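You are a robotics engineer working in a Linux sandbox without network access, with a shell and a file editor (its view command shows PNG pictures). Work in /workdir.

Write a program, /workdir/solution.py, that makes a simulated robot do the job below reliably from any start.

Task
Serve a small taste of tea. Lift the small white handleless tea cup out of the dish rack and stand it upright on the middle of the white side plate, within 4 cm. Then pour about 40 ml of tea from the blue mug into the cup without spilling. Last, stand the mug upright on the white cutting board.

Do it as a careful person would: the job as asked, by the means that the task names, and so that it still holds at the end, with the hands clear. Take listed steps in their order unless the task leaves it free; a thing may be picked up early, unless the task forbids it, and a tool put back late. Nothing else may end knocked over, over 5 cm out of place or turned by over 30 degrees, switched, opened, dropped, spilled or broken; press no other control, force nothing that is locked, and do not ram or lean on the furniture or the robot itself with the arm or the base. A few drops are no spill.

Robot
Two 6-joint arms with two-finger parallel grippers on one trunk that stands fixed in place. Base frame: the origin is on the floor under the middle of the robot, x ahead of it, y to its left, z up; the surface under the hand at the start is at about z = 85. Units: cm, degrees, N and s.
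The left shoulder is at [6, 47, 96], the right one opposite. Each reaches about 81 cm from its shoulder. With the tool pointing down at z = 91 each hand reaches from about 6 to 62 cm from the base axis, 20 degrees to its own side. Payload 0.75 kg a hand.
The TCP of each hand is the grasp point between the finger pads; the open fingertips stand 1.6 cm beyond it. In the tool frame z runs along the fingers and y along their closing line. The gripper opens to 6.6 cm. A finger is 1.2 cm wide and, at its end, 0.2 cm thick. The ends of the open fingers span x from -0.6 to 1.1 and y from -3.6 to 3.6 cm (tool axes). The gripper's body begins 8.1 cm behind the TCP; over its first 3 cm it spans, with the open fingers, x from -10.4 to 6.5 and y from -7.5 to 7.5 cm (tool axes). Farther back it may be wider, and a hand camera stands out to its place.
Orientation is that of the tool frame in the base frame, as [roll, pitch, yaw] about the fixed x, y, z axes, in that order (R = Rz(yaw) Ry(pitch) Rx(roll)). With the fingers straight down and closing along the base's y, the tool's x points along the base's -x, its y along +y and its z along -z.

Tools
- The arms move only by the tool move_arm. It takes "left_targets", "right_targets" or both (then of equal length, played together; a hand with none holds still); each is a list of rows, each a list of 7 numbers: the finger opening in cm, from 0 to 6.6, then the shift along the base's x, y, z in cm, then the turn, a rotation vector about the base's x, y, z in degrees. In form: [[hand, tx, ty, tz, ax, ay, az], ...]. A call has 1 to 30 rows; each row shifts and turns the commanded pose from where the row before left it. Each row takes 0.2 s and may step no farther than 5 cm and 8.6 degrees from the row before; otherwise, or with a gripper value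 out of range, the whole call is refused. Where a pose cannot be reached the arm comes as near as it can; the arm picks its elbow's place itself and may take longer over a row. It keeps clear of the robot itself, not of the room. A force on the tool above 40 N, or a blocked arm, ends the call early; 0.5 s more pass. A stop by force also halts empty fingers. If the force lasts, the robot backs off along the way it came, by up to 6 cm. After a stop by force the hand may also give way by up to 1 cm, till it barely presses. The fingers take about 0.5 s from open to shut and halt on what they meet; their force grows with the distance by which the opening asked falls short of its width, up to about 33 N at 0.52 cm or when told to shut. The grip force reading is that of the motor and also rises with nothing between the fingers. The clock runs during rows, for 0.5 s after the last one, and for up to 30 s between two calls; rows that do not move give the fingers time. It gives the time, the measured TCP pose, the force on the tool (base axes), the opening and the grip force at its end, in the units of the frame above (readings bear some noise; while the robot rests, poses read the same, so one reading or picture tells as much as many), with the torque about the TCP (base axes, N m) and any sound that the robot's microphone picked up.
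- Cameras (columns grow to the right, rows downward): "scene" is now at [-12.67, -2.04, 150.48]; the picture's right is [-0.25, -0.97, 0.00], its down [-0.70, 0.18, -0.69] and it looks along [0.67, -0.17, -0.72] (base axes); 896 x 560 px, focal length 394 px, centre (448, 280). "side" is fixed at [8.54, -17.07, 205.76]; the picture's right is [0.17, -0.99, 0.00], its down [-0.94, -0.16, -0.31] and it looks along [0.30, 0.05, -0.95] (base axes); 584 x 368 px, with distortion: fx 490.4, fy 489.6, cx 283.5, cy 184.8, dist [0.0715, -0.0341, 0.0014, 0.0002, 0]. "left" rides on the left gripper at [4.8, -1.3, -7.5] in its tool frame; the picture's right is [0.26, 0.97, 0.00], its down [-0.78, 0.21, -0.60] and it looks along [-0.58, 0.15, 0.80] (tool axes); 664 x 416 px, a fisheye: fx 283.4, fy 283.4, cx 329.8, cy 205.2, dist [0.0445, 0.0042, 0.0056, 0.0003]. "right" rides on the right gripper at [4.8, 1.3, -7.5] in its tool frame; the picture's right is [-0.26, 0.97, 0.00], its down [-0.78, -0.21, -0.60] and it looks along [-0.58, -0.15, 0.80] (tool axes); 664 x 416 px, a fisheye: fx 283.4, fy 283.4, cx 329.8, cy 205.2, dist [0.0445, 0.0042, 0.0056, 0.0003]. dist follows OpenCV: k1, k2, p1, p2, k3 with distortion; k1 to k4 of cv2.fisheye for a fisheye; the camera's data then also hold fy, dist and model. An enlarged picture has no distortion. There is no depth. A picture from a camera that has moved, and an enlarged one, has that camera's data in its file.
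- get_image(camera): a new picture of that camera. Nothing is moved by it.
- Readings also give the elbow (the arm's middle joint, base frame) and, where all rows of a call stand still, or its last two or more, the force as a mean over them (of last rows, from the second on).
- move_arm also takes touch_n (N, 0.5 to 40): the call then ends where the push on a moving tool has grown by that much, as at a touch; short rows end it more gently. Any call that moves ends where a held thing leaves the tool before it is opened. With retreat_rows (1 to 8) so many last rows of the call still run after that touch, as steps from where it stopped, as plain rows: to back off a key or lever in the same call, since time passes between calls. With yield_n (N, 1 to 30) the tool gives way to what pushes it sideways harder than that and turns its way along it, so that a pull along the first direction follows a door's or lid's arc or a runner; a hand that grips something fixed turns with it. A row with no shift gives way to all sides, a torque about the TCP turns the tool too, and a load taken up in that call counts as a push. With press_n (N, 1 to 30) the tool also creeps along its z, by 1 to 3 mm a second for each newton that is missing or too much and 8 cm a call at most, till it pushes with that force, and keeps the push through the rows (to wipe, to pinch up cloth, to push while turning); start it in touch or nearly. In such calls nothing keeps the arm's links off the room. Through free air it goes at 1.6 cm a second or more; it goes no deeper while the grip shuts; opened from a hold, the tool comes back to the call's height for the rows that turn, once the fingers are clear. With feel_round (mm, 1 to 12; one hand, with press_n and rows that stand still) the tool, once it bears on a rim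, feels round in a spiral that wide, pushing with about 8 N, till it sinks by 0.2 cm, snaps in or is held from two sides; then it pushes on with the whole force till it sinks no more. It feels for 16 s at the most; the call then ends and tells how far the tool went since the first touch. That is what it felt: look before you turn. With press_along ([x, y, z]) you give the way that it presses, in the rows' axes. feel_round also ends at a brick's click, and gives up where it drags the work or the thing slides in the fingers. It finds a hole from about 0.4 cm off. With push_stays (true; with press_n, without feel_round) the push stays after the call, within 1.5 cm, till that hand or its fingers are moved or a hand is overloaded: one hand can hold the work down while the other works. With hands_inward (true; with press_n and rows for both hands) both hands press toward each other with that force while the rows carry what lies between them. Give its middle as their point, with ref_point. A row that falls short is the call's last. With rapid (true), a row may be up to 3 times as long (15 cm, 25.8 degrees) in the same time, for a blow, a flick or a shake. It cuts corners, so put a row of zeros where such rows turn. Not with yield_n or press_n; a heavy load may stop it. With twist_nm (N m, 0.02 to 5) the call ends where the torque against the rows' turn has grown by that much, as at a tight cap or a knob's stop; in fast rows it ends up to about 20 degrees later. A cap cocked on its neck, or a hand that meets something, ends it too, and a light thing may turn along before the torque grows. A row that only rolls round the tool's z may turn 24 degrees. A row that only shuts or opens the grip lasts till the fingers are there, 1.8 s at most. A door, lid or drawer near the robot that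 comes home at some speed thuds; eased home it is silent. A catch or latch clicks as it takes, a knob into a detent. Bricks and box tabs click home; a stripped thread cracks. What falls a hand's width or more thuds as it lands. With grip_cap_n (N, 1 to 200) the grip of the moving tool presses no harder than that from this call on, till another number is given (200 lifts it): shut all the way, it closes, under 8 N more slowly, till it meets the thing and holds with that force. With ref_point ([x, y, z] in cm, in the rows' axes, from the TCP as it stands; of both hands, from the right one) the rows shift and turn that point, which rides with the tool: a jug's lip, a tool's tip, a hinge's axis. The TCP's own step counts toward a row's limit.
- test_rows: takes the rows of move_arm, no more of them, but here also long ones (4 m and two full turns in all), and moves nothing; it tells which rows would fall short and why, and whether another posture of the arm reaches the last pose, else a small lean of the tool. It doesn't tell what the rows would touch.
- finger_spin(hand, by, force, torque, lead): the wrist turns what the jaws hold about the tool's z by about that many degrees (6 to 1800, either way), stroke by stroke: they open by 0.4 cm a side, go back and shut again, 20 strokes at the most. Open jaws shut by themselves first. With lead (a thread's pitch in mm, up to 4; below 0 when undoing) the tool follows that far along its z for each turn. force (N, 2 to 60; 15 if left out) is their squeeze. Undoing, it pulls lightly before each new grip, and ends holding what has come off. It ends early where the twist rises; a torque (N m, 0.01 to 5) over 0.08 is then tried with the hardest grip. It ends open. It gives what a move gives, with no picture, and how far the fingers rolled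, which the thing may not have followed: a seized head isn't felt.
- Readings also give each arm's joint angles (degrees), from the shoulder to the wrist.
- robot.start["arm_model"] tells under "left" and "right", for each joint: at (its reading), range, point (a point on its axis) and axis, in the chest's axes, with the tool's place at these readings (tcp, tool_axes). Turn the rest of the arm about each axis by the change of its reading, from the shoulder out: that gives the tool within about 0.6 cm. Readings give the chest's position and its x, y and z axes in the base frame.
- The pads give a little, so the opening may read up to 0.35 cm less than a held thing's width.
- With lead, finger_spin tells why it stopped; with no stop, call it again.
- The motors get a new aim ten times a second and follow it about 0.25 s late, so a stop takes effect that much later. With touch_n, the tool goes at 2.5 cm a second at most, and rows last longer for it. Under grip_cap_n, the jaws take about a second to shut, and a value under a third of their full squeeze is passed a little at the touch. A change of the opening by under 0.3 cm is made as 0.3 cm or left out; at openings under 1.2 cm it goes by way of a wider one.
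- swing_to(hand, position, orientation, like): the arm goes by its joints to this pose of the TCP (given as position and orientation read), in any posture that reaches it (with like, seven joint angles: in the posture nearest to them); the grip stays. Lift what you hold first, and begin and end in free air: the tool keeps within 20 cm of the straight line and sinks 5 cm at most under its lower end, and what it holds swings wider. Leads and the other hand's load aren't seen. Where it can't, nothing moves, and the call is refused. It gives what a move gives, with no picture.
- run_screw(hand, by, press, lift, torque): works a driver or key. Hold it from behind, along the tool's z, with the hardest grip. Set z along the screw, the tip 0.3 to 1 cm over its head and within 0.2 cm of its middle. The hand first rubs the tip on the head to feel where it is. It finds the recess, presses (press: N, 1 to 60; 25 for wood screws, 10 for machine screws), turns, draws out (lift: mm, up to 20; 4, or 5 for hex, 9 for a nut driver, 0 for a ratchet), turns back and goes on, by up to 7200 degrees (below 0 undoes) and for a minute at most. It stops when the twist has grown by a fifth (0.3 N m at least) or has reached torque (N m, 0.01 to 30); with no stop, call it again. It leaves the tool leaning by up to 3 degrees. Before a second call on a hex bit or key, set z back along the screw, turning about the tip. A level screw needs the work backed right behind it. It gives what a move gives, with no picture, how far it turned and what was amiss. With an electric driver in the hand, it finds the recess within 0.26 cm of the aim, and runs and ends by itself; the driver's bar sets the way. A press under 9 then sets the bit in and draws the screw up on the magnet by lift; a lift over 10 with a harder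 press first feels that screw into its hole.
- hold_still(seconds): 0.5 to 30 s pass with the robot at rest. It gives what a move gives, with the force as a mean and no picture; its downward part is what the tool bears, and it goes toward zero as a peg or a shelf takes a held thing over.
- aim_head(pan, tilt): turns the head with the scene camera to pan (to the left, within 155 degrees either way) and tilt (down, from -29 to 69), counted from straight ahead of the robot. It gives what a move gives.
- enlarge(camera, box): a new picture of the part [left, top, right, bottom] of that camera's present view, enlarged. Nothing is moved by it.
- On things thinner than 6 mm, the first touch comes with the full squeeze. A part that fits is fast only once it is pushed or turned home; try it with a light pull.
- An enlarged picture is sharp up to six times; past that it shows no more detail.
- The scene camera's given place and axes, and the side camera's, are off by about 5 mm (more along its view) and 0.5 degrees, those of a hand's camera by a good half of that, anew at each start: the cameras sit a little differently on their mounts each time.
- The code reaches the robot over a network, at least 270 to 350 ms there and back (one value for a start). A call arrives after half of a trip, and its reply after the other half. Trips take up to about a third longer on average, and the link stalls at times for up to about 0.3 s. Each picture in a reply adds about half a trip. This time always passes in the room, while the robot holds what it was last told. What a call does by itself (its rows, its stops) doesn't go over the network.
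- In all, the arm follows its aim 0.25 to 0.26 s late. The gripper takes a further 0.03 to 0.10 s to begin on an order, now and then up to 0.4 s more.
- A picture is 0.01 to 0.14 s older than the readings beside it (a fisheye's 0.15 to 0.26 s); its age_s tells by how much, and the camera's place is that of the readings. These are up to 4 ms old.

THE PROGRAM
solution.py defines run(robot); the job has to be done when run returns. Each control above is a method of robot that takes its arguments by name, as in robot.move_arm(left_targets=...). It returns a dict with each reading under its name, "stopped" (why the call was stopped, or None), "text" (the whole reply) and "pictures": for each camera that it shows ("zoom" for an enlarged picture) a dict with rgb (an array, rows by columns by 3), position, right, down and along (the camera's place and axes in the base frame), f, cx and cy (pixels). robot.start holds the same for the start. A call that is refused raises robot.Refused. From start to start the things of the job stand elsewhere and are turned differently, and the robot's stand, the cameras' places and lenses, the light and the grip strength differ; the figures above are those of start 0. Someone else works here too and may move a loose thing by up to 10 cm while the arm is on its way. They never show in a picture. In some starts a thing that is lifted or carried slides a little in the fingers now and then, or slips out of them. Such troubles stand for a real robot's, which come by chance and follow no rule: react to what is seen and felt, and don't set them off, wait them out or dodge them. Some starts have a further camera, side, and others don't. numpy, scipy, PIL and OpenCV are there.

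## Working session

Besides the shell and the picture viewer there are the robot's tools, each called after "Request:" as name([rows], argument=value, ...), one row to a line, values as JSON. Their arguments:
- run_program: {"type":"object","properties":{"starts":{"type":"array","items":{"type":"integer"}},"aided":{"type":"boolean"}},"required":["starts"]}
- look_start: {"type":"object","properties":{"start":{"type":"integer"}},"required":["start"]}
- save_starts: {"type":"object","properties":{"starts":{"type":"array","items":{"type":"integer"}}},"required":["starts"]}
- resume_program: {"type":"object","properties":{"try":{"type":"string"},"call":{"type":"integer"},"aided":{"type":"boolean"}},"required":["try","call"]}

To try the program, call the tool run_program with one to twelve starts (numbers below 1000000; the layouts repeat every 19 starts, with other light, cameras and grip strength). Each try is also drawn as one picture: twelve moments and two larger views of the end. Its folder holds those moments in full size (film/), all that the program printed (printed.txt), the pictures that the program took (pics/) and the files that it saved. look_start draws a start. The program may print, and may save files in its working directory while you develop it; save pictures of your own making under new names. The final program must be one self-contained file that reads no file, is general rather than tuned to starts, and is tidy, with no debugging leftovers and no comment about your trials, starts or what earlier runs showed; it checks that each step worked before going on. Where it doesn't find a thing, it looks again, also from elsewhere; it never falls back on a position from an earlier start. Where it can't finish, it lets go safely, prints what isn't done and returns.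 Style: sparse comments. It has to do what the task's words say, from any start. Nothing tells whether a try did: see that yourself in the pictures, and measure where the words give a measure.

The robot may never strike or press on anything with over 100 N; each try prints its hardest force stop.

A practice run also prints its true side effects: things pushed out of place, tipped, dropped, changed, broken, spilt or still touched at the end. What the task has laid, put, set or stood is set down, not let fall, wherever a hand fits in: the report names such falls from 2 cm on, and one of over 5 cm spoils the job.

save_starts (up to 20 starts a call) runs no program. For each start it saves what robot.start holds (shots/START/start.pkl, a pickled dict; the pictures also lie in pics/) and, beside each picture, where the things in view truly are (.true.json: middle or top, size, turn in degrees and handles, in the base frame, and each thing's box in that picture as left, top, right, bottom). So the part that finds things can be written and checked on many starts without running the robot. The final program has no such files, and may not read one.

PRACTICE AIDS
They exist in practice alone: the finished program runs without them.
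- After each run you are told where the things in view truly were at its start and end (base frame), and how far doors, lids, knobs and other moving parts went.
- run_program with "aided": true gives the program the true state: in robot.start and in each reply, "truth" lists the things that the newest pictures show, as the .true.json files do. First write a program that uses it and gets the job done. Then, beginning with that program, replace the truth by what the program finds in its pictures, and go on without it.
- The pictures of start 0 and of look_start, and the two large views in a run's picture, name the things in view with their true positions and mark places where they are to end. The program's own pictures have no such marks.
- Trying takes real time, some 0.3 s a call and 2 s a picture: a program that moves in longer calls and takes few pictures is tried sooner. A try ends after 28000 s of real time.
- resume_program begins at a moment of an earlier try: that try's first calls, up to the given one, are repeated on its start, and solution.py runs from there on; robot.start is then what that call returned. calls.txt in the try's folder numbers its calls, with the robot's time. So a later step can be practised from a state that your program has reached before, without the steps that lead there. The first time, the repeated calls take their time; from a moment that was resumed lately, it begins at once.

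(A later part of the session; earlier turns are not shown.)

Request:
run_program(starts=[1045,1046,1047,1048,1049,1050,1051,1052,1053,1054,1055,1056])

```text
start 1045: the program ran to its end; ended at 325 s after 193 calls; force stops 0; side effects: none; picture: runs/052_start1045/film.png
truly, at the start (base frame, cm): small tea cup middle [58.0, -7.8, 93.2], turned -90.0 degrees; side plate top [35.0, 9.1, 85.6], turned 176.0 degrees; mug middle [32.2, -12.5, 89.7], turned 132.0 degrees; board top [38.1, -39.7, 86.1], turned -94.0 degrees; beaded rice bowl middle [62.1, -16.3, 123.6], turned -60.0 degrees; dish rack middle [63.0, -4.2, 106.0], turned -90.0 degrees; plastic board middle [38.1, -39.7, 85.5], turned -94.0 degrees; beaded rice bowl middle [60.3, -17.8, 92.8], turned -90.0 degrees; cream soup bowl middle [60.2, 1.5, 97.8], turned -90.0 degrees; cream soup bowl middle [60.2, 1.4, 96.4], turned -90.0 degrees; side plate middle [35.0, 9.1, 86.0], turned 176.0 degrees; cream soup bowl middle [60.2, 1.5, 95.1], turned -90.0 degrees; cream soup bowl middle [60.3, 1.5, 93.7], turned -90.0 degrees
truly, at the end (base frame, cm): small tea cup middle [34.8, 8.8, 89.1], turned -45.0 degrees; side plate top [35.0, 9.1, 85.6], turned 176.0 degrees; mug middle [37.3, -37.6, 90.8], turned 116.0 degrees; board top [38.1, -39.7, 86.1], turned -94.0 degrees; plastic board middle [38.1, -39.7, 85.5], turned -94.0 degrees
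truly, parts that move: rice cooker heat dial turns from 210 (shut) to 0 (open) degrees: 210 at the start, 210 to 210 on the way, 210 at the end; left store cupboard door turns from 0 (shut) to 108 (open) degrees: 0 at the start, 0 to 0 on the way, 0 at the end
Done: about 41 ml in the cup.

start 1046: the program ran to its end; ended at 342 s after 207 calls; force stops 0; side effects: none; picture: runs/052_start1046/film.png
truly, at the start (base frame, cm): small tea cup middle [58.0, -2.8, 93.2], turned -90.0 degrees; side plate top [37.9, 15.4, 85.6], turned 179.0 degrees; mug middle [38.6, -3.5, 89.7], turned 166.0 degrees; board top [37.0, -31.0, 86.1], turned -90.0 degrees; side plate middle [37.9, 15.4, 86.0], turned 179.0 degrees; beaded rice bowl middle [62.1, -11.3, 123.6], turned -60.0 degrees; plastic board middle [37.0, -31.0, 85.5], turned -90.0 degrees; dish rack middle [63.0, 0.8, 106.0], turned -90.0 degrees; cream soup bowl middle [60.2, 6.5, 97.8], turned -90.0 degrees; cream soup bowl middle [60.2, 6.4, 96.4], turned -90.0 degrees; cream soup bowl middle [60.2, 6.5, 95.1], turned -90.0 degrees; cream soup bowl middle [60.3, 6.5, 93.7], turned -90.0 degrees; cream soup bowl middle [60.3, 6.5, 92.4], turned -90.0 degrees; beaded rice bowl middle [60.3, -12.8, 92.8], turned -90.0 degrees
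truly, at the end (base frame, cm): small tea cup middle [37.2, 14.6, 89.1], turned -62.0 degrees; side plate top [37.9, 15.4, 85.6], turned 179.0 degrees; mug middle [34.9, -29.8, 90.8], turned 154.0 degrees; board top [37.0, -31.0, 86.1], turned -90.0 degrees; plastic board middle [37.0, -31.0, 85.5], turned -90.0 degrees; scrubbing brush middle [63.0, -52.7, 89.2], turned -90.0 degrees
truly, parts that move: rice cooker heat dial turns from 210 (shut) to 0 (open) degrees: 210 at the start, 210 to 210 on the way, 210 at the end; left store cupboard door turns from 0 (shut) to 108 (open) degrees: 0 at the start, 0 to 0 on the way, 0 at the end
Done: about 38 ml in the cup.

start 1047: the program ran to its end; ended at 423 s after 253 calls; force stops 0; side effects: none; picture: runs/052_start1047/film.png
truly, at the start (base frame, cm): small tea cup middle [58.0, -7.8, 93.2], turned -90.0 degrees; side plate top [37.8, 11.8, 85.6], turned 86.0 degrees; mug middle [40.0, -22.4, 89.7], turned 88.0 degrees; board top [40.5, -45.6, 86.1], turned 4.0 degrees; beaded rice bowl middle [62.1, -16.3, 123.6], turned -60.0 degrees; plastic board middle [40.5, -45.6, 85.5], turned 4.0 degrees; beaded rice bowl middle [60.3, -17.8, 92.8], turned -90.0 degrees; dish rack middle [63.0, -4.3, 106.0], turned -90.0 degrees
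truly, at the end (base frame, cm): small tea cup middle [37.2, 11.4, 89.1], turned -51.0 degrees; side plate top [37.8, 11.8, 85.6], turned 86.0 degrees; mug middle [38.6, -45.3, 90.8], turned 125.0 degrees; board top [40.5, -45.6, 86.1], turned 4.0 degrees; plastic board middle [40.5, -45.6, 85.5], turned 4.0 degrees
truly, parts that move: rice cooker heat dial turns from 210 (shut) to 0 (open) degrees: 210 at the start, 210 to 210 on the way, 210 at the end; left store cupboard door turns from 0 (shut) to 108 (open) degrees: 0 at the start, 0 to 0 on the way, 0 at the end
Done: about 41 ml in the cup.

start 1048: the program ran to its end; ended at 333 s after 207 calls; force stops 0; side effects: none; picture: runs/052_start1048/film.png
truly, at the start (base frame, cm): small tea cup middle [58.0, -7.8, 93.2], turned -90.0 degrees; side plate top [36.0, 11.3, 85.6], turned 24.0 degrees; mug middle [44.3, -10.0, 89.7], turned 76.0 degrees; board top [41.6, -43.6, 86.1], turned -82.0 degrees; beaded rice bowl middle [62.1, -16.3, 123.6], turned -60.0 degrees; dish rack middle [63.0, -4.2, 106.0], turned -90.0 degrees; plastic board middle [41.6, -43.6, 85.5], turned -82.0 degrees; beaded rice bowl middle [60.3, -17.8, 92.8], turned -90.0 degrees; cream soup bowl middle [60.2, 1.5, 97.8], turned -90.0 degrees
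truly, at the end (base frame, cm): small tea cup middle [37.1, 11.2, 89.1], turned -49.0 degrees; side plate top [36.0, 11.3, 85.6], turned 24.0 degrees; mug middle [41.8, -44.3, 90.8], turned -55.0 degrees; board top [41.6, -43.6, 86.1], turned -82.0 degrees; plastic board middle [41.6, -43.6, 85.5], turned -82.0 degrees
truly, parts that move: rice cooker heat dial turns from 210 (shut) to 0 (open) degrees: 210 at the start, 210 to 210 on the way, 210 at the end; left store cupboard door turns from 0 (shut) to 108 (open) degrees: 0 at the start, 0 to 0 on the way, 0 at the end
Done: about 41 ml in the cup.

start 1049: the program ran to its end; ended at 849 s after 912 calls; force stops 0; side effects: tea cup broken; tea cup was dropped, not set down; picture: runs/052_start1049/film.png
truly, at the start (base frame, cm): small tea cup middle [58.0, -2.8, 93.2], turned -90.0 degrees; side plate top [35.9, 23.6, 85.6], turned 72.0 degrees; mug middle [33.6, -1.6, 89.7], turned -42.0 degrees; board top [40.5, -36.7, 86.1], turned -3.0 degrees; beaded rice bowl middle [62.1, -11.3, 123.6], turned -60.0 degrees; plastic board middle [40.5, -36.7, 85.5], turned -3.0 degrees; dish rack middle [63.0, 0.8, 106.0], turned -90.0 degrees; beaded rice bowl middle [60.3, -12.8, 92.8], turned -90.0 degrees; side plate middle [35.9, 23.6, 86.0], turned 72.0 degrees; cream soup bowl middle [60.2, 6.5, 97.8], turned -90.0 degrees; cream soup bowl middle [60.2, 6.4, 96.4], turned -90.0 degrees; cream soup bowl middle [60.2, 6.5, 95.1], turned -90.0 degrees
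truly, at the end (base frame, cm): small tea cup middle [804.5, -524.6, -5996.5], turned -96.0 degrees; side plate top [35.9, 23.6, 85.6], turned 72.0 degrees; mug middle [33.6, -1.6, 89.7], turned -42.0 degrees; board top [40.5, -36.7, 86.1], turned -3.0 degrees; plastic board middle [40.5, -36.7, 85.5], turned -3.0 degrees; side plate middle [35.9, 23.6, 86.0], turned 72.0 degrees; scrubbing brush middle [63.0, -52.7, 89.2], turned -90.0 degrees
truly, parts that move: rice cooker heat dial turns from 210 (shut) to 0 (open) degrees: 210 at the start, 210 to 210 on the way, 210 at the end; left store cupboard door turns from 0 (shut) to 108 (open) degrees: 0 at the start, 0 to 0 on the way, -0 at the end
Setback: the cup has slid in the fingers
Setback: the left arm stopped in row 4 (left hand): the held thing left the tool; the commanded pose is now the measured one
Setback: not found: cup
Setback: not found: cup
Setback: not found: cup
Setback: not found: cup
Setback: not found: cup
Setback: not found: cup
Setback: not found: cup
Setback: not found: cup
Setback: not found: cup
Setback: not found: cup
Setback: not found: cup
Setback: not found: cup
Setback: not found: cup
Setback: not found: cup
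Setback: not found: cup
Setback: not found: cup
Setback: not found: cup
Not done: the cup on the middle of the plate, the tea in the cup, the mug on the board

start 1050: the program ran to its end; ended at 394 s after 239 calls; force stops 0; side effects: none; picture: runs/052_start1050/film.png
truly, at the start (base frame, cm): small tea cup middle [58.0, -2.8, 93.2], turned -90.0 degrees; side plate top [34.7, 20.8, 85.6], turned 79.0 degrees; mug middle [36.2, -3.8, 89.7], turned -47.0 degrees; board top [38.0, -40.1, 86.1], turned -108.0 degrees; beaded rice bowl middle [62.1, -11.3, 123.6], turned -60.0 degrees; dish rack middle [63.0, 0.8, 106.0], turned -90.0 degrees; side plate middle [34.7, 20.8, 86.0], turned 79.0 degrees; beaded rice bowl middle [60.3, -12.8, 92.8], turned -90.0 degrees; plastic board middle [38.0, -40.1, 85.5], turned -108.0 degrees; cream soup bowl middle [60.2, 6.5, 97.8], turned -90.0 degrees; cream soup bowl middle [60.2, 6.4, 96.4], turned -90.0 degrees
truly, at the end (base frame, cm): small tea cup middle [35.0, 21.2, 89.1], turned -59.0 degrees; side plate top [34.7, 20.8, 85.6], turned 79.0 degrees; mug middle [38.6, -39.2, 90.8], turned 51.0 degrees; board top [38.0, -40.1, 86.1], turned -108.0 degrees; plastic board middle [38.0, -40.1, 85.5], turned -108.0 degrees; side plate middle [34.7, 20.8, 86.0], turned 79.0 degrees
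truly, parts that move: rice cooker heat dial turns from 210 (shut) to 0 (open) degrees: 210 at the start, 210 to 210 on the way, 210 at the end; left store cupboard door turns from 0 (shut) to 108 (open) degrees: 0 at the start, 0 to 0 on the way, 0 at the end
Setback: the cup has slid in the fingers
Done: about 36 ml in the cup.

start 1051: the program ran to its end; ended at 334 s after 193 calls; force stops 0; side effects: none; picture: runs/052_start1051/film.png
truly, at the start (base frame, cm): small tea cup middle [58.0, -2.8, 93.2], turned -90.0 degrees; side plate top [35.9, 15.2, 85.6], turned 16.0 degrees; mug middle [41.8, -7.1, 89.7], turned -91.0 degrees; board top [41.0, -42.2, 86.1], turned 105.0 degrees; beaded rice bowl middle [62.1, -11.3, 123.6], turned -60.0 degrees; beaded rice bowl middle [60.3, -12.8, 92.8], turned -90.0 degrees; plastic board middle [41.0, -42.2, 85.5], turned 105.0 degrees; dish rack middle [63.0, 0.7, 106.0], turned -90.0 degrees
truly, at the end (base frame, cm): small tea cup middle [36.0, 13.7, 89.1], turned -44.0 degrees; side plate top [35.9, 15.2, 85.6], turned 17.0 degrees; mug middle [40.6, -40.7, 90.8], turned 116.0 degrees; board top [41.0, -42.2, 86.1], turned 105.0 degrees; plastic board middle [41.0, -42.2, 85.5], turned 105.0 degrees; side plate middle [35.9, 15.2, 86.0], turned 17.0 degrees; scrubbing brush middle [63.0, -52.7, 89.2], turned -90.0 degrees
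truly, parts that move: rice cooker heat dial turns from 210 (shut) to 0 (open) degrees: 210 at the start, 210 to 210 on the way, 210 at the end; left store cupboard door turns from 0 (shut) to 108 (open) degrees: 0 at the start, 0 to 0 on the way, 0 at the end
Done: about 38 ml in the cup.

start 1052: the program ran to its end; ended at 519 s after 292 calls; force stops 0; side effects: none; picture: runs/052_start1052/film.png
truly, at the start (base frame, cm): small tea cup middle [58.0, -2.8, 93.2], turned -90.0 degrees; side plate top [37.8, 17.5, 85.6], turned -84.0 degrees; mug middle [42.9, -14.4, 89.7], turned 36.0 degrees; board top [40.8, -34.4, 86.1], turned -174.0 degrees; beaded rice bowl middle [62.1, -11.3, 123.6], turned -60.0 degrees; plastic board middle [40.8, -34.4, 85.5], turned -174.0 degrees; beaded rice bowl middle [60.3, -12.8, 92.8], turned -90.0 degrees; dish rack middle [63.0, 0.8, 106.0], turned -90.0 degrees; side plate middle [37.8, 17.5, 86.0], turned -84.0 degrees
truly, at the end (base frame, cm): small tea cup middle [37.8, 18.1, 89.1], turned 5.0 degrees; side plate top [37.8, 17.5, 85.6], turned -84.0 degrees; mug middle [41.0, -32.6, 90.8], turned 95.0 degrees; board top [40.8, -34.4, 86.1], turned -175.0 degrees; plastic board middle [40.8, -34.4, 85.5], turned -175.0 degrees; side plate middle [37.8, 17.5, 86.0], turned -84.0 degrees
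truly, parts that move: rice cooker heat dial turns from 210 (shut) to 0 (open) degrees: 210 at the start, 210 to 210 on the way, 210 at the end; left store cupboard door turns from 0 (shut) to 108 (open) degrees: 0 at the start, 0 to 0 on the way, 0 at the end
Setback: the cup is not where it was
Done: about 39 ml in the cup.

start 1053: the program ran to its end; ended at 369 s after 238 calls; force stops 0; side effects: none; picture: runs/052_start1053/film.png
truly, at the start (base frame, cm): small tea cup middle [58.0, -2.8, 93.2], turned -90.0 degrees; side plate top [34.7, 23.2, 85.6], turned 101.0 degrees; mug middle [38.7, -3.8, 89.7], turned -122.0 degrees; board top [47.4, -39.8, 86.1], turned 87.0 degrees; beaded rice bowl middle [62.1, -11.3, 123.6], turned -60.0 degrees; side plate middle [34.7, 23.2, 86.0], turned 101.0 degrees; beaded rice bowl middle [60.3, -12.8, 92.8], turned -90.0 degrees; dish rack middle [63.0, 0.7, 106.0], turned -90.0 degrees; plastic board middle [47.4, -39.8, 85.5], turned 87.0 degrees
truly, at the end (base frame, cm): small tea cup middle [34.4, 23.1, 89.1], turned -57.0 degrees; side plate top [34.7, 23.2, 85.6], turned 101.0 degrees; mug middle [48.8, -42.6, 90.8], turned -66.0 degrees; board top [47.4, -39.8, 86.1], turned 87.0 degrees; plastic board middle [47.4, -39.8, 85.5], turned 87.0 degrees; side plate middle [34.7, 23.2, 86.0], turned 101.0 degrees; scrubbing brush middle [63.0, -52.7, 89.2], turned -90.0 degrees
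truly, parts that move: rice cooker heat dial turns from 210 (shut) to 0 (open) degrees: 210 at the start, 210 to 210 on the way, 210 at the end; left store cupboard door turns from 0 (shut) to 108 (open) degrees: 0 at the start, 0 to 0 on the way, 0 at the end
Done: about 37 ml in the cup.

start 1054: the program ran to its end; ended at 408 s after 235 calls; force stops 0; side effects: none; picture: runs/052_start1054/film.png
truly, at the start (base frame, cm): small tea cup middle [58.0, -2.8, 93.2], turned -90.0 degrees; side plate top [38.8, 16.0, 85.6], turned 11.0 degrees; mug middle [40.8, -16.1, 89.7], turned -166.0 degrees; board top [39.5, -40.9, 86.1], turned 33.0 degrees; beaded rice bowl middle [62.1, -11.3, 123.6], turned -60.0 degrees; plastic board middle [39.5, -40.9, 85.5], turned 33.0 degrees; beaded rice bowl middle [60.3, -12.8, 92.8], turned -90.0 degrees; dish rack middle [63.0, 0.7, 106.0], turned -90.0 degrees
truly, at the end (base frame, cm): small tea cup middle [38.2, 16.6, 89.1], turned -26.0 degrees; side plate top [38.8, 16.0, 85.6], turned 11.0 degrees; mug middle [38.8, -38.4, 90.8], turned 119.0 degrees; board top [39.5, -40.9, 86.1], turned 33.0 degrees; plastic board middle [39.5, -40.9, 85.5], turned 33.0 degrees; side plate middle [38.8, 16.0, 86.0], turned 11.0 degrees; scrubbing brush middle [63.0, -52.7, 89.2], turned -90.0 degrees
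truly, parts that move: rice cooker heat dial turns from 210 (shut) to 0 (open) degrees: 210 at the start, 210 to 210 on the way, 210 at the end; left store cupboard door turns from 0 (shut) to 108 (open) degrees: 0 at the start, 0 to 0 on the way, 0 at the end
Done: about 36 ml in the cup.

start 1055: the program ran to its end; ended at 326 s after 196 calls; force stops 0; side effects: none; picture: runs/052_start1055/film.png
truly, at the start (base frame, cm): small tea cup middle [58.0, -2.8, 93.2], turned -90.0 degrees; side plate top [36.8, 13.7, 85.6], turned -179.0 degrees; mug middle [45.3, -9.8, 89.7], turned 76.0 degrees; board top [41.8, -41.4, 86.1], turned -114.0 degrees; beaded rice bowl middle [62.1, -11.3, 123.6], turned -60.0 degrees; plastic board middle [41.8, -41.4, 85.5], turned -114.0 degrees; beaded rice bowl middle [60.3, -12.8, 92.8], turned -90.0 degrees; dish rack middle [63.0, 0.7, 106.0], turned -90.0 degrees
truly, at the end (base frame, cm): small tea cup middle [36.8, 12.1, 89.1], turned -55.0 degrees; side plate top [36.8, 13.7, 85.6], turned -179.0 degrees; mug middle [42.5, -42.9, 90.8], turned -54.0 degrees; board top [41.8, -41.4, 86.1], turned -114.0 degrees; plastic board middle [41.8, -41.4, 85.5], turned -114.0 degrees
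truly, parts that move: rice cooker heat dial turns from 210 (shut) to 0 (open) degrees: 210 at the start, 210 to 210 on the way, 210 at the end; left store cupboard door turns from 0 (shut) to 108 (open) degrees: 0 at the start, 0 to 0 on the way, 0 at the end
Done: about 40 ml in the cup.

start 1056: the program ran to its end; ended at 411 s after 254 calls; force stops 0; side effects: none; picture: runs/052_start1056/film.png
truly, at the start (base frame, cm): small tea cup middle [58.0, -2.8, 93.2], turned -90.0 degrees; side plate top [37.2, 24.9, 85.6], turned 154.0 degrees; mug middle [34.2, 2.6, 89.7], turned 149.0 degrees; board top [34.7, -33.7, 86.1], turned 86.0 degrees; beaded rice bowl middle [62.1, -11.3, 123.6], turned -60.0 degrees; side plate middle [37.2, 24.9, 86.0], turned 154.0 degrees; dish rack middle [63.0, 0.7, 106.0], turned -90.0 degrees; plastic board middle [34.7, -33.7, 85.5], turned 86.0 degrees; beaded rice bowl middle [60.3, -12.8, 92.8], turned -90.0 degrees; cream soup bowl middle [60.2, 6.5, 97.8], turned -90.0 degrees; cream soup bowl middle [60.2, 6.4, 96.4], turned -90.0 degrees; cream soup bowl middle [60.2, 6.5, 95.1], turned -90.0 degrees; cream soup bowl middle [60.3, 6.5, 93.7], turned -90.0 degrees
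truly, at the end (base frame, cm): small tea cup middle [37.2, 25.3, 89.1], turned -29.0 degrees; side plate top [37.2, 24.9, 85.6], turned 154.0 degrees; mug middle [35.6, -36.9, 90.8], turned -96.0 degrees; board top [34.7, -33.7, 86.1], turned 86.0 degrees; plastic board middle [34.7, -33.7, 85.5], turned 86.0 degrees; side plate middle [37.2, 24.9, 86.0], turned 154.0 degrees; scrubbing brush middle [63.0, -52.7, 89.2], turned -90.0 degrees
truly, parts that move: rice cooker heat dial turns from 210 (shut) to 0 (open) degrees: 210 at the start, 210 to 210 on the way, 210 at the end; left store cupboard door turns from 0 (shut) to 108 (open) degrees: 0 at the start, 0 to 0 on the way, 0 at the end
Setback: the cup has slid in the fingers
Done: about 38 ml in the cup.
```

```bash
cd /workdir; ls; ls runs | tail -20; cat runs/052_start1049/printed.txt; cat runs/052_start1049/calls.txt | cut -c1-260 | head -80
```

```text
arm1.py
br.py
build.py
clasps.py
dbg1033.py
dev.py
dry.py
dry0.py
e1.py
e10.py
e2.py
e3.py
e4.py
e5.py
e6.py
e7.py
e8.py
e9.py
ed.py
ex2.py
exitpath.py
kin0.py
lev.py
lev2.py
lev3.py
lev4.py
lg.sh
lib0.py
mkset.py
mont.py
ov.py
ov2.py
ov3.py
pics
pour_run.sh
pourpics.py
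q.py
rk.sh
runs
shots
sightset.pkl
solution.py
solution_final_a.py
solution_final_b.py
src
src_v4
src_v5
src_v6
src_v7
st.py
start0
t.py
t_block.py
t_lift.py
t_rack.py
tab.py
tab2.py
tcarry.py
th.py
tl.py
tm.py
tq.py
tq2.py
tq3.py
tq4.py
tq5.py
tq6.py
tq7.py
tsight.py
tv1.py
tv2.py
tv3.py
tv4.py
tv5.py
tv6.py
vblock.py
vis0.py
x1.py
x2.py
x3.py
x4.py
x5.py
x6.py
051_start1002
051_start1004
051_start1011
051_start1021
051_start1022
051_start1033
051_start1040
051_start1041
052_start1045
052_start1046
052_start1047
052_start1048
052_start1049
052_start1050
052_start1051
052_start1052
052_start1053
052_start1054
052_start1055
052_start1056
Setback: the cup has slid in the fingers
Setback: the left arm stopped in row 4 (left hand): the held thing left the tool; the commanded pose is now the measured one
Setback: not found: cup
Setback: not found: cup
Setback: not found: cup
Setback: not found: cup
Setback: not found: cup
Setback: not found: cup
Setback: not found: cup
Setback: not found: cup
Setback: not found: cup
Setback: not found: cup
Setback: not found: cup
Setback: not found: cup
Setback: not found: cup
Setback: not found: cup
Setback: not found: cup
Setback: not found: cup
Setback: not found: cup
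Not done: the cup on the middle of the plate, the tea in the cup, the mug on the board
1 1.5 s move_arm
2 5.0 s move_arm
3 6.3 s aim_head
4 6.6 s get_image
5 7.3 s enlarge
6 7.8 s enlarge
7 8.3 s enlarge
8 13.9 s move_arm
9 14.3 s get_image
10 15.8 s move_arm
11 16.1 s get_image
12 18.6 s move_arm
13 20.8 s move_arm
14 22.0 s move_arm
15 23.6 s move_arm
16 26.6 s move_arm
17 27.9 s move_arm
18 32.0 s move_arm
19 36.9 s move_arm
20 38.9 s move_arm
21 40.5 s move_arm
22 42.2 s move_arm
23 43.8 s move_arm
24 45.4 s move_arm
25 45.7 s get_image
26 47.7 s move_arm
27 48.9 s move_arm
28 50.3 s move_arm
29 51.5 s move_arm
30 52.7 s move_arm
31 53.9 s move_arm
32 55.2 s move_arm
33 56.4 s move_arm
34 57.6 s move_arm
35 59.0 s move_arm
36 60.2 s move_arm
37 61.4 s move_arm
38 62.6 s move_arm
39 63.9 s move_arm
40 65.2 s move_arm
41 66.6 s move_arm
42 67.8 s move_arm
43 69.0 s move_arm
44 70.2 s move_arm
45 71.5 s move_arm
46 72.8 s move_arm
47 74.0 s move_arm
48 75.2 s move_arm
49 76.5 s move_arm
50 77.7 s move_arm
51 78.9 s move_arm
52 80.2 s move_arm
53 81.3 s move_arm
54 82.6 s move_arm
55 83.8 s move_arm
56 85.0 s move_arm
57 86.6 s move_arm
58 88.9 s move_arm
59 94.1 s move_arm
60 95.4 s aim_head
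61 95.7 s get_image
62 96.3 s enlarge
63 96.9 s enlarge
64 103.9 s move_arm
65 104.2 s get_image
66 105.9 s move_arm
67 108.7 s move_arm
68 110.3 s move_arm
69 112.5 s move_arm
70 113.8 s move_arm
71 114.1 s get_image
72 116.6 s move_arm
73 116.9 s get_image
74 117.8 s get_image
75 120.8 s move_arm
76 122.1 s move_arm
77 123.3 s move_arm
78 124.5 s move_arm
79 125.7 s move_arm
80 127.0 s move_arm
```

View /workdir/runs/052_start1049/film.png

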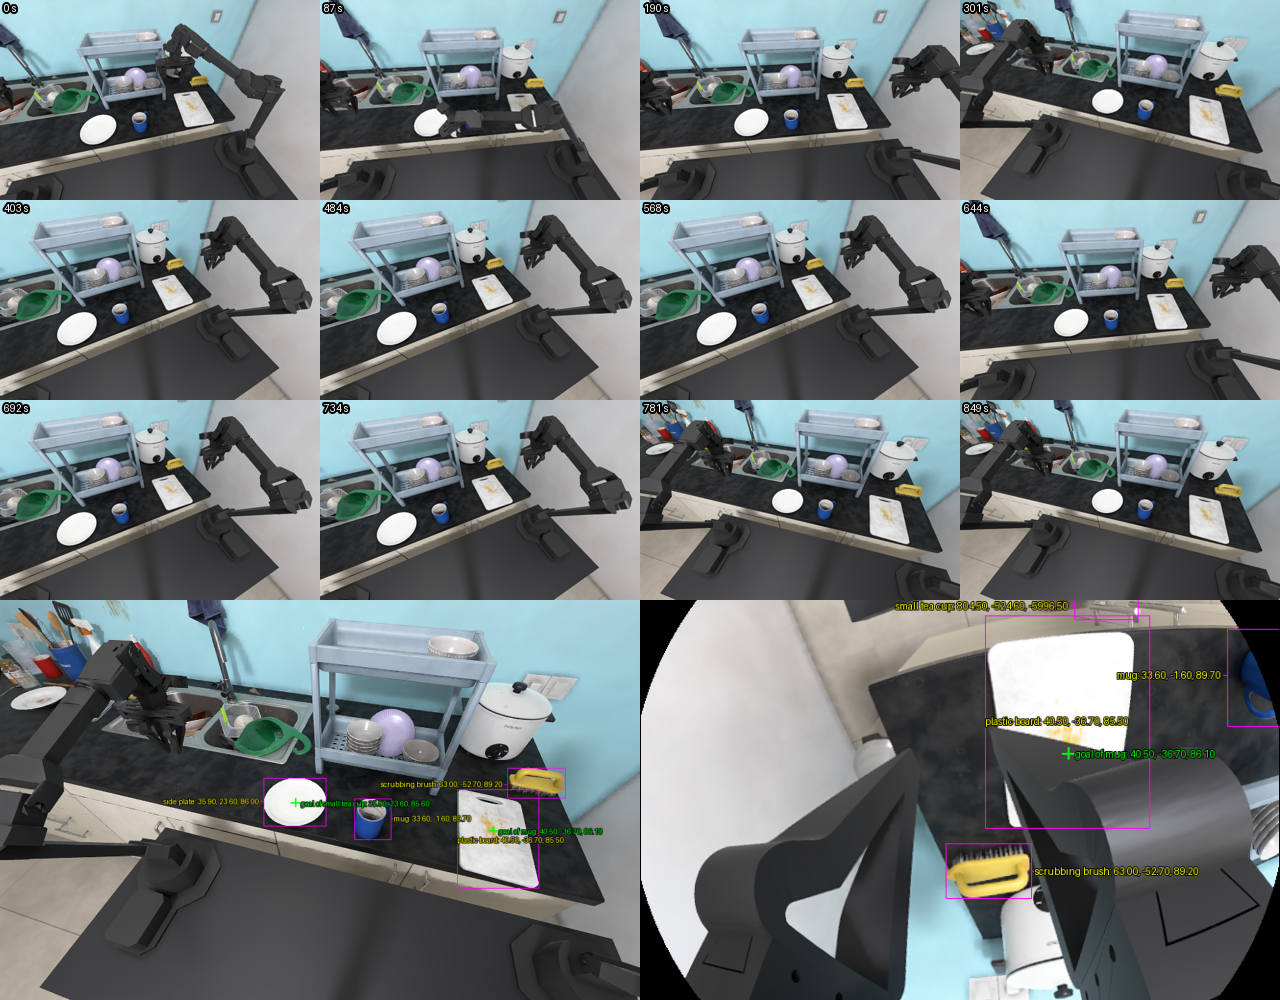

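```bash
cd /workdir; sed -n 80,150p runs/052_start1049/calls.txt | cut -c1-200; ls runs/052_start1049/pics | grep png | head -50; ls runs/052_start1049/film; wc -l src/*.py
```

```text
80 127.0 s move_arm
81 128.2 s move_arm
82 129.4 s move_arm
83 130.6 s move_arm
84 131.8 s move_arm
85 133.1 s move_arm
86 134.3 s move_arm
87 135.5 s move_arm
88 136.8 s move_arm
89 138.0 s move_arm
90 139.2 s move_arm
91 140.9 s move_arm
92 142.9 s move_arm
93 147.0 s move_arm
94 148.3 s aim_head
95 148.7 s get_image
96 149.3 s enlarge
97 149.9 s enlarge
98 150.4 s enlarge
99 150.9 s enlarge
100 151.4 s enlarge
101 152.1 s enlarge
102 152.7 s enlarge
103 153.3 s enlarge
104 155.0 s aim_head
105 155.3 s get_image
106 155.8 s enlarge
107 156.5 s enlarge
108 157.0 s enlarge
109 157.5 s enlarge
110 158.1 s enlarge
111 158.6 s enlarge
112 159.2 s enlarge
113 161.3 s aim_head
114 161.6 s get_image
115 162.1 s enlarge
116 162.8 s enlarge
117 163.2 s enlarge
118 163.7 s enlarge
119 164.2 s enlarge
120 164.8 s enlarge
121 165.4 s enlarge
122 169.0 s move_arm
123 169.3 s get_image
124 169.8 s enlarge
125 170.4 s enlarge
126 171.0 s enlarge
127 171.5 s enlarge
128 172.0 s enlarge
129 172.5 s enlarge
130 173.2 s enlarge
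131 176.9 s move_arm
132 180.3 s move_arm
133 180.6 s get_image
134 181.0 s enlarge
135 181.7 s enlarge
136 182.2 s enlarge
137 182.7 s enlarge
138 183.3 s enlarge
139 183.9 s enlarge
140 184.5 s enlarge
141 188.1 s move_arm
142 189.8 s aim_head
143 190.1 s get_image
144 190.7 s enlarge
145 191.4 s enlarge
146 192.1 s enlarge
147 192.6 s enlarge
148 193.1 s enlarge
149 193.7 s enlarge
150 194.2 s enlarge
000_left.png
000_right.png
000_scene.png
000_side.png
005_scene.png
006_zoom.png
007_zoom.png
008_zoom.png
011_right.png
013_right.png
032_scene.png
076_scene.png
077_zoom.png
078_zoom.png
081_left.png
088_left.png
091_left.png
092_left.png
117_scene.png
118_zoom.png
119_zoom.png
120_zoom.png
121_zoom.png
122_zoom.png
123_zoom.png
124_zoom.png
125_zoom.png
127_scene.png
128_zoom.png
129_zoom.png
130_zoom.png
131_zoom.png
132_zoom.png
133_zoom.png
134_zoom.png
136_scene.png
137_zoom.png
138_zoom.png
139_zoom.png
140_zoom.png
141_zoom.png
142_zoom.png
143_zoom.png
145_left.png
146_zoom.png
147_zoom.png
149_zoom.png
150_zoom.png
151_zoom.png
152_zoom.png
00_0s.png
01_87s.png
02_190s.png
03_301s.png
04_403s.png
05_484s.png
06_568s.png
07_644s.png
08_692s.png
09_734s.png
10_781s.png
11_849s.png
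  122 src/a_geom.py
  281 src/b_vis.py
  243 src/c_arm.py
  196 src/d_plan.py
  462 src/e_job.py
 1304 total
```

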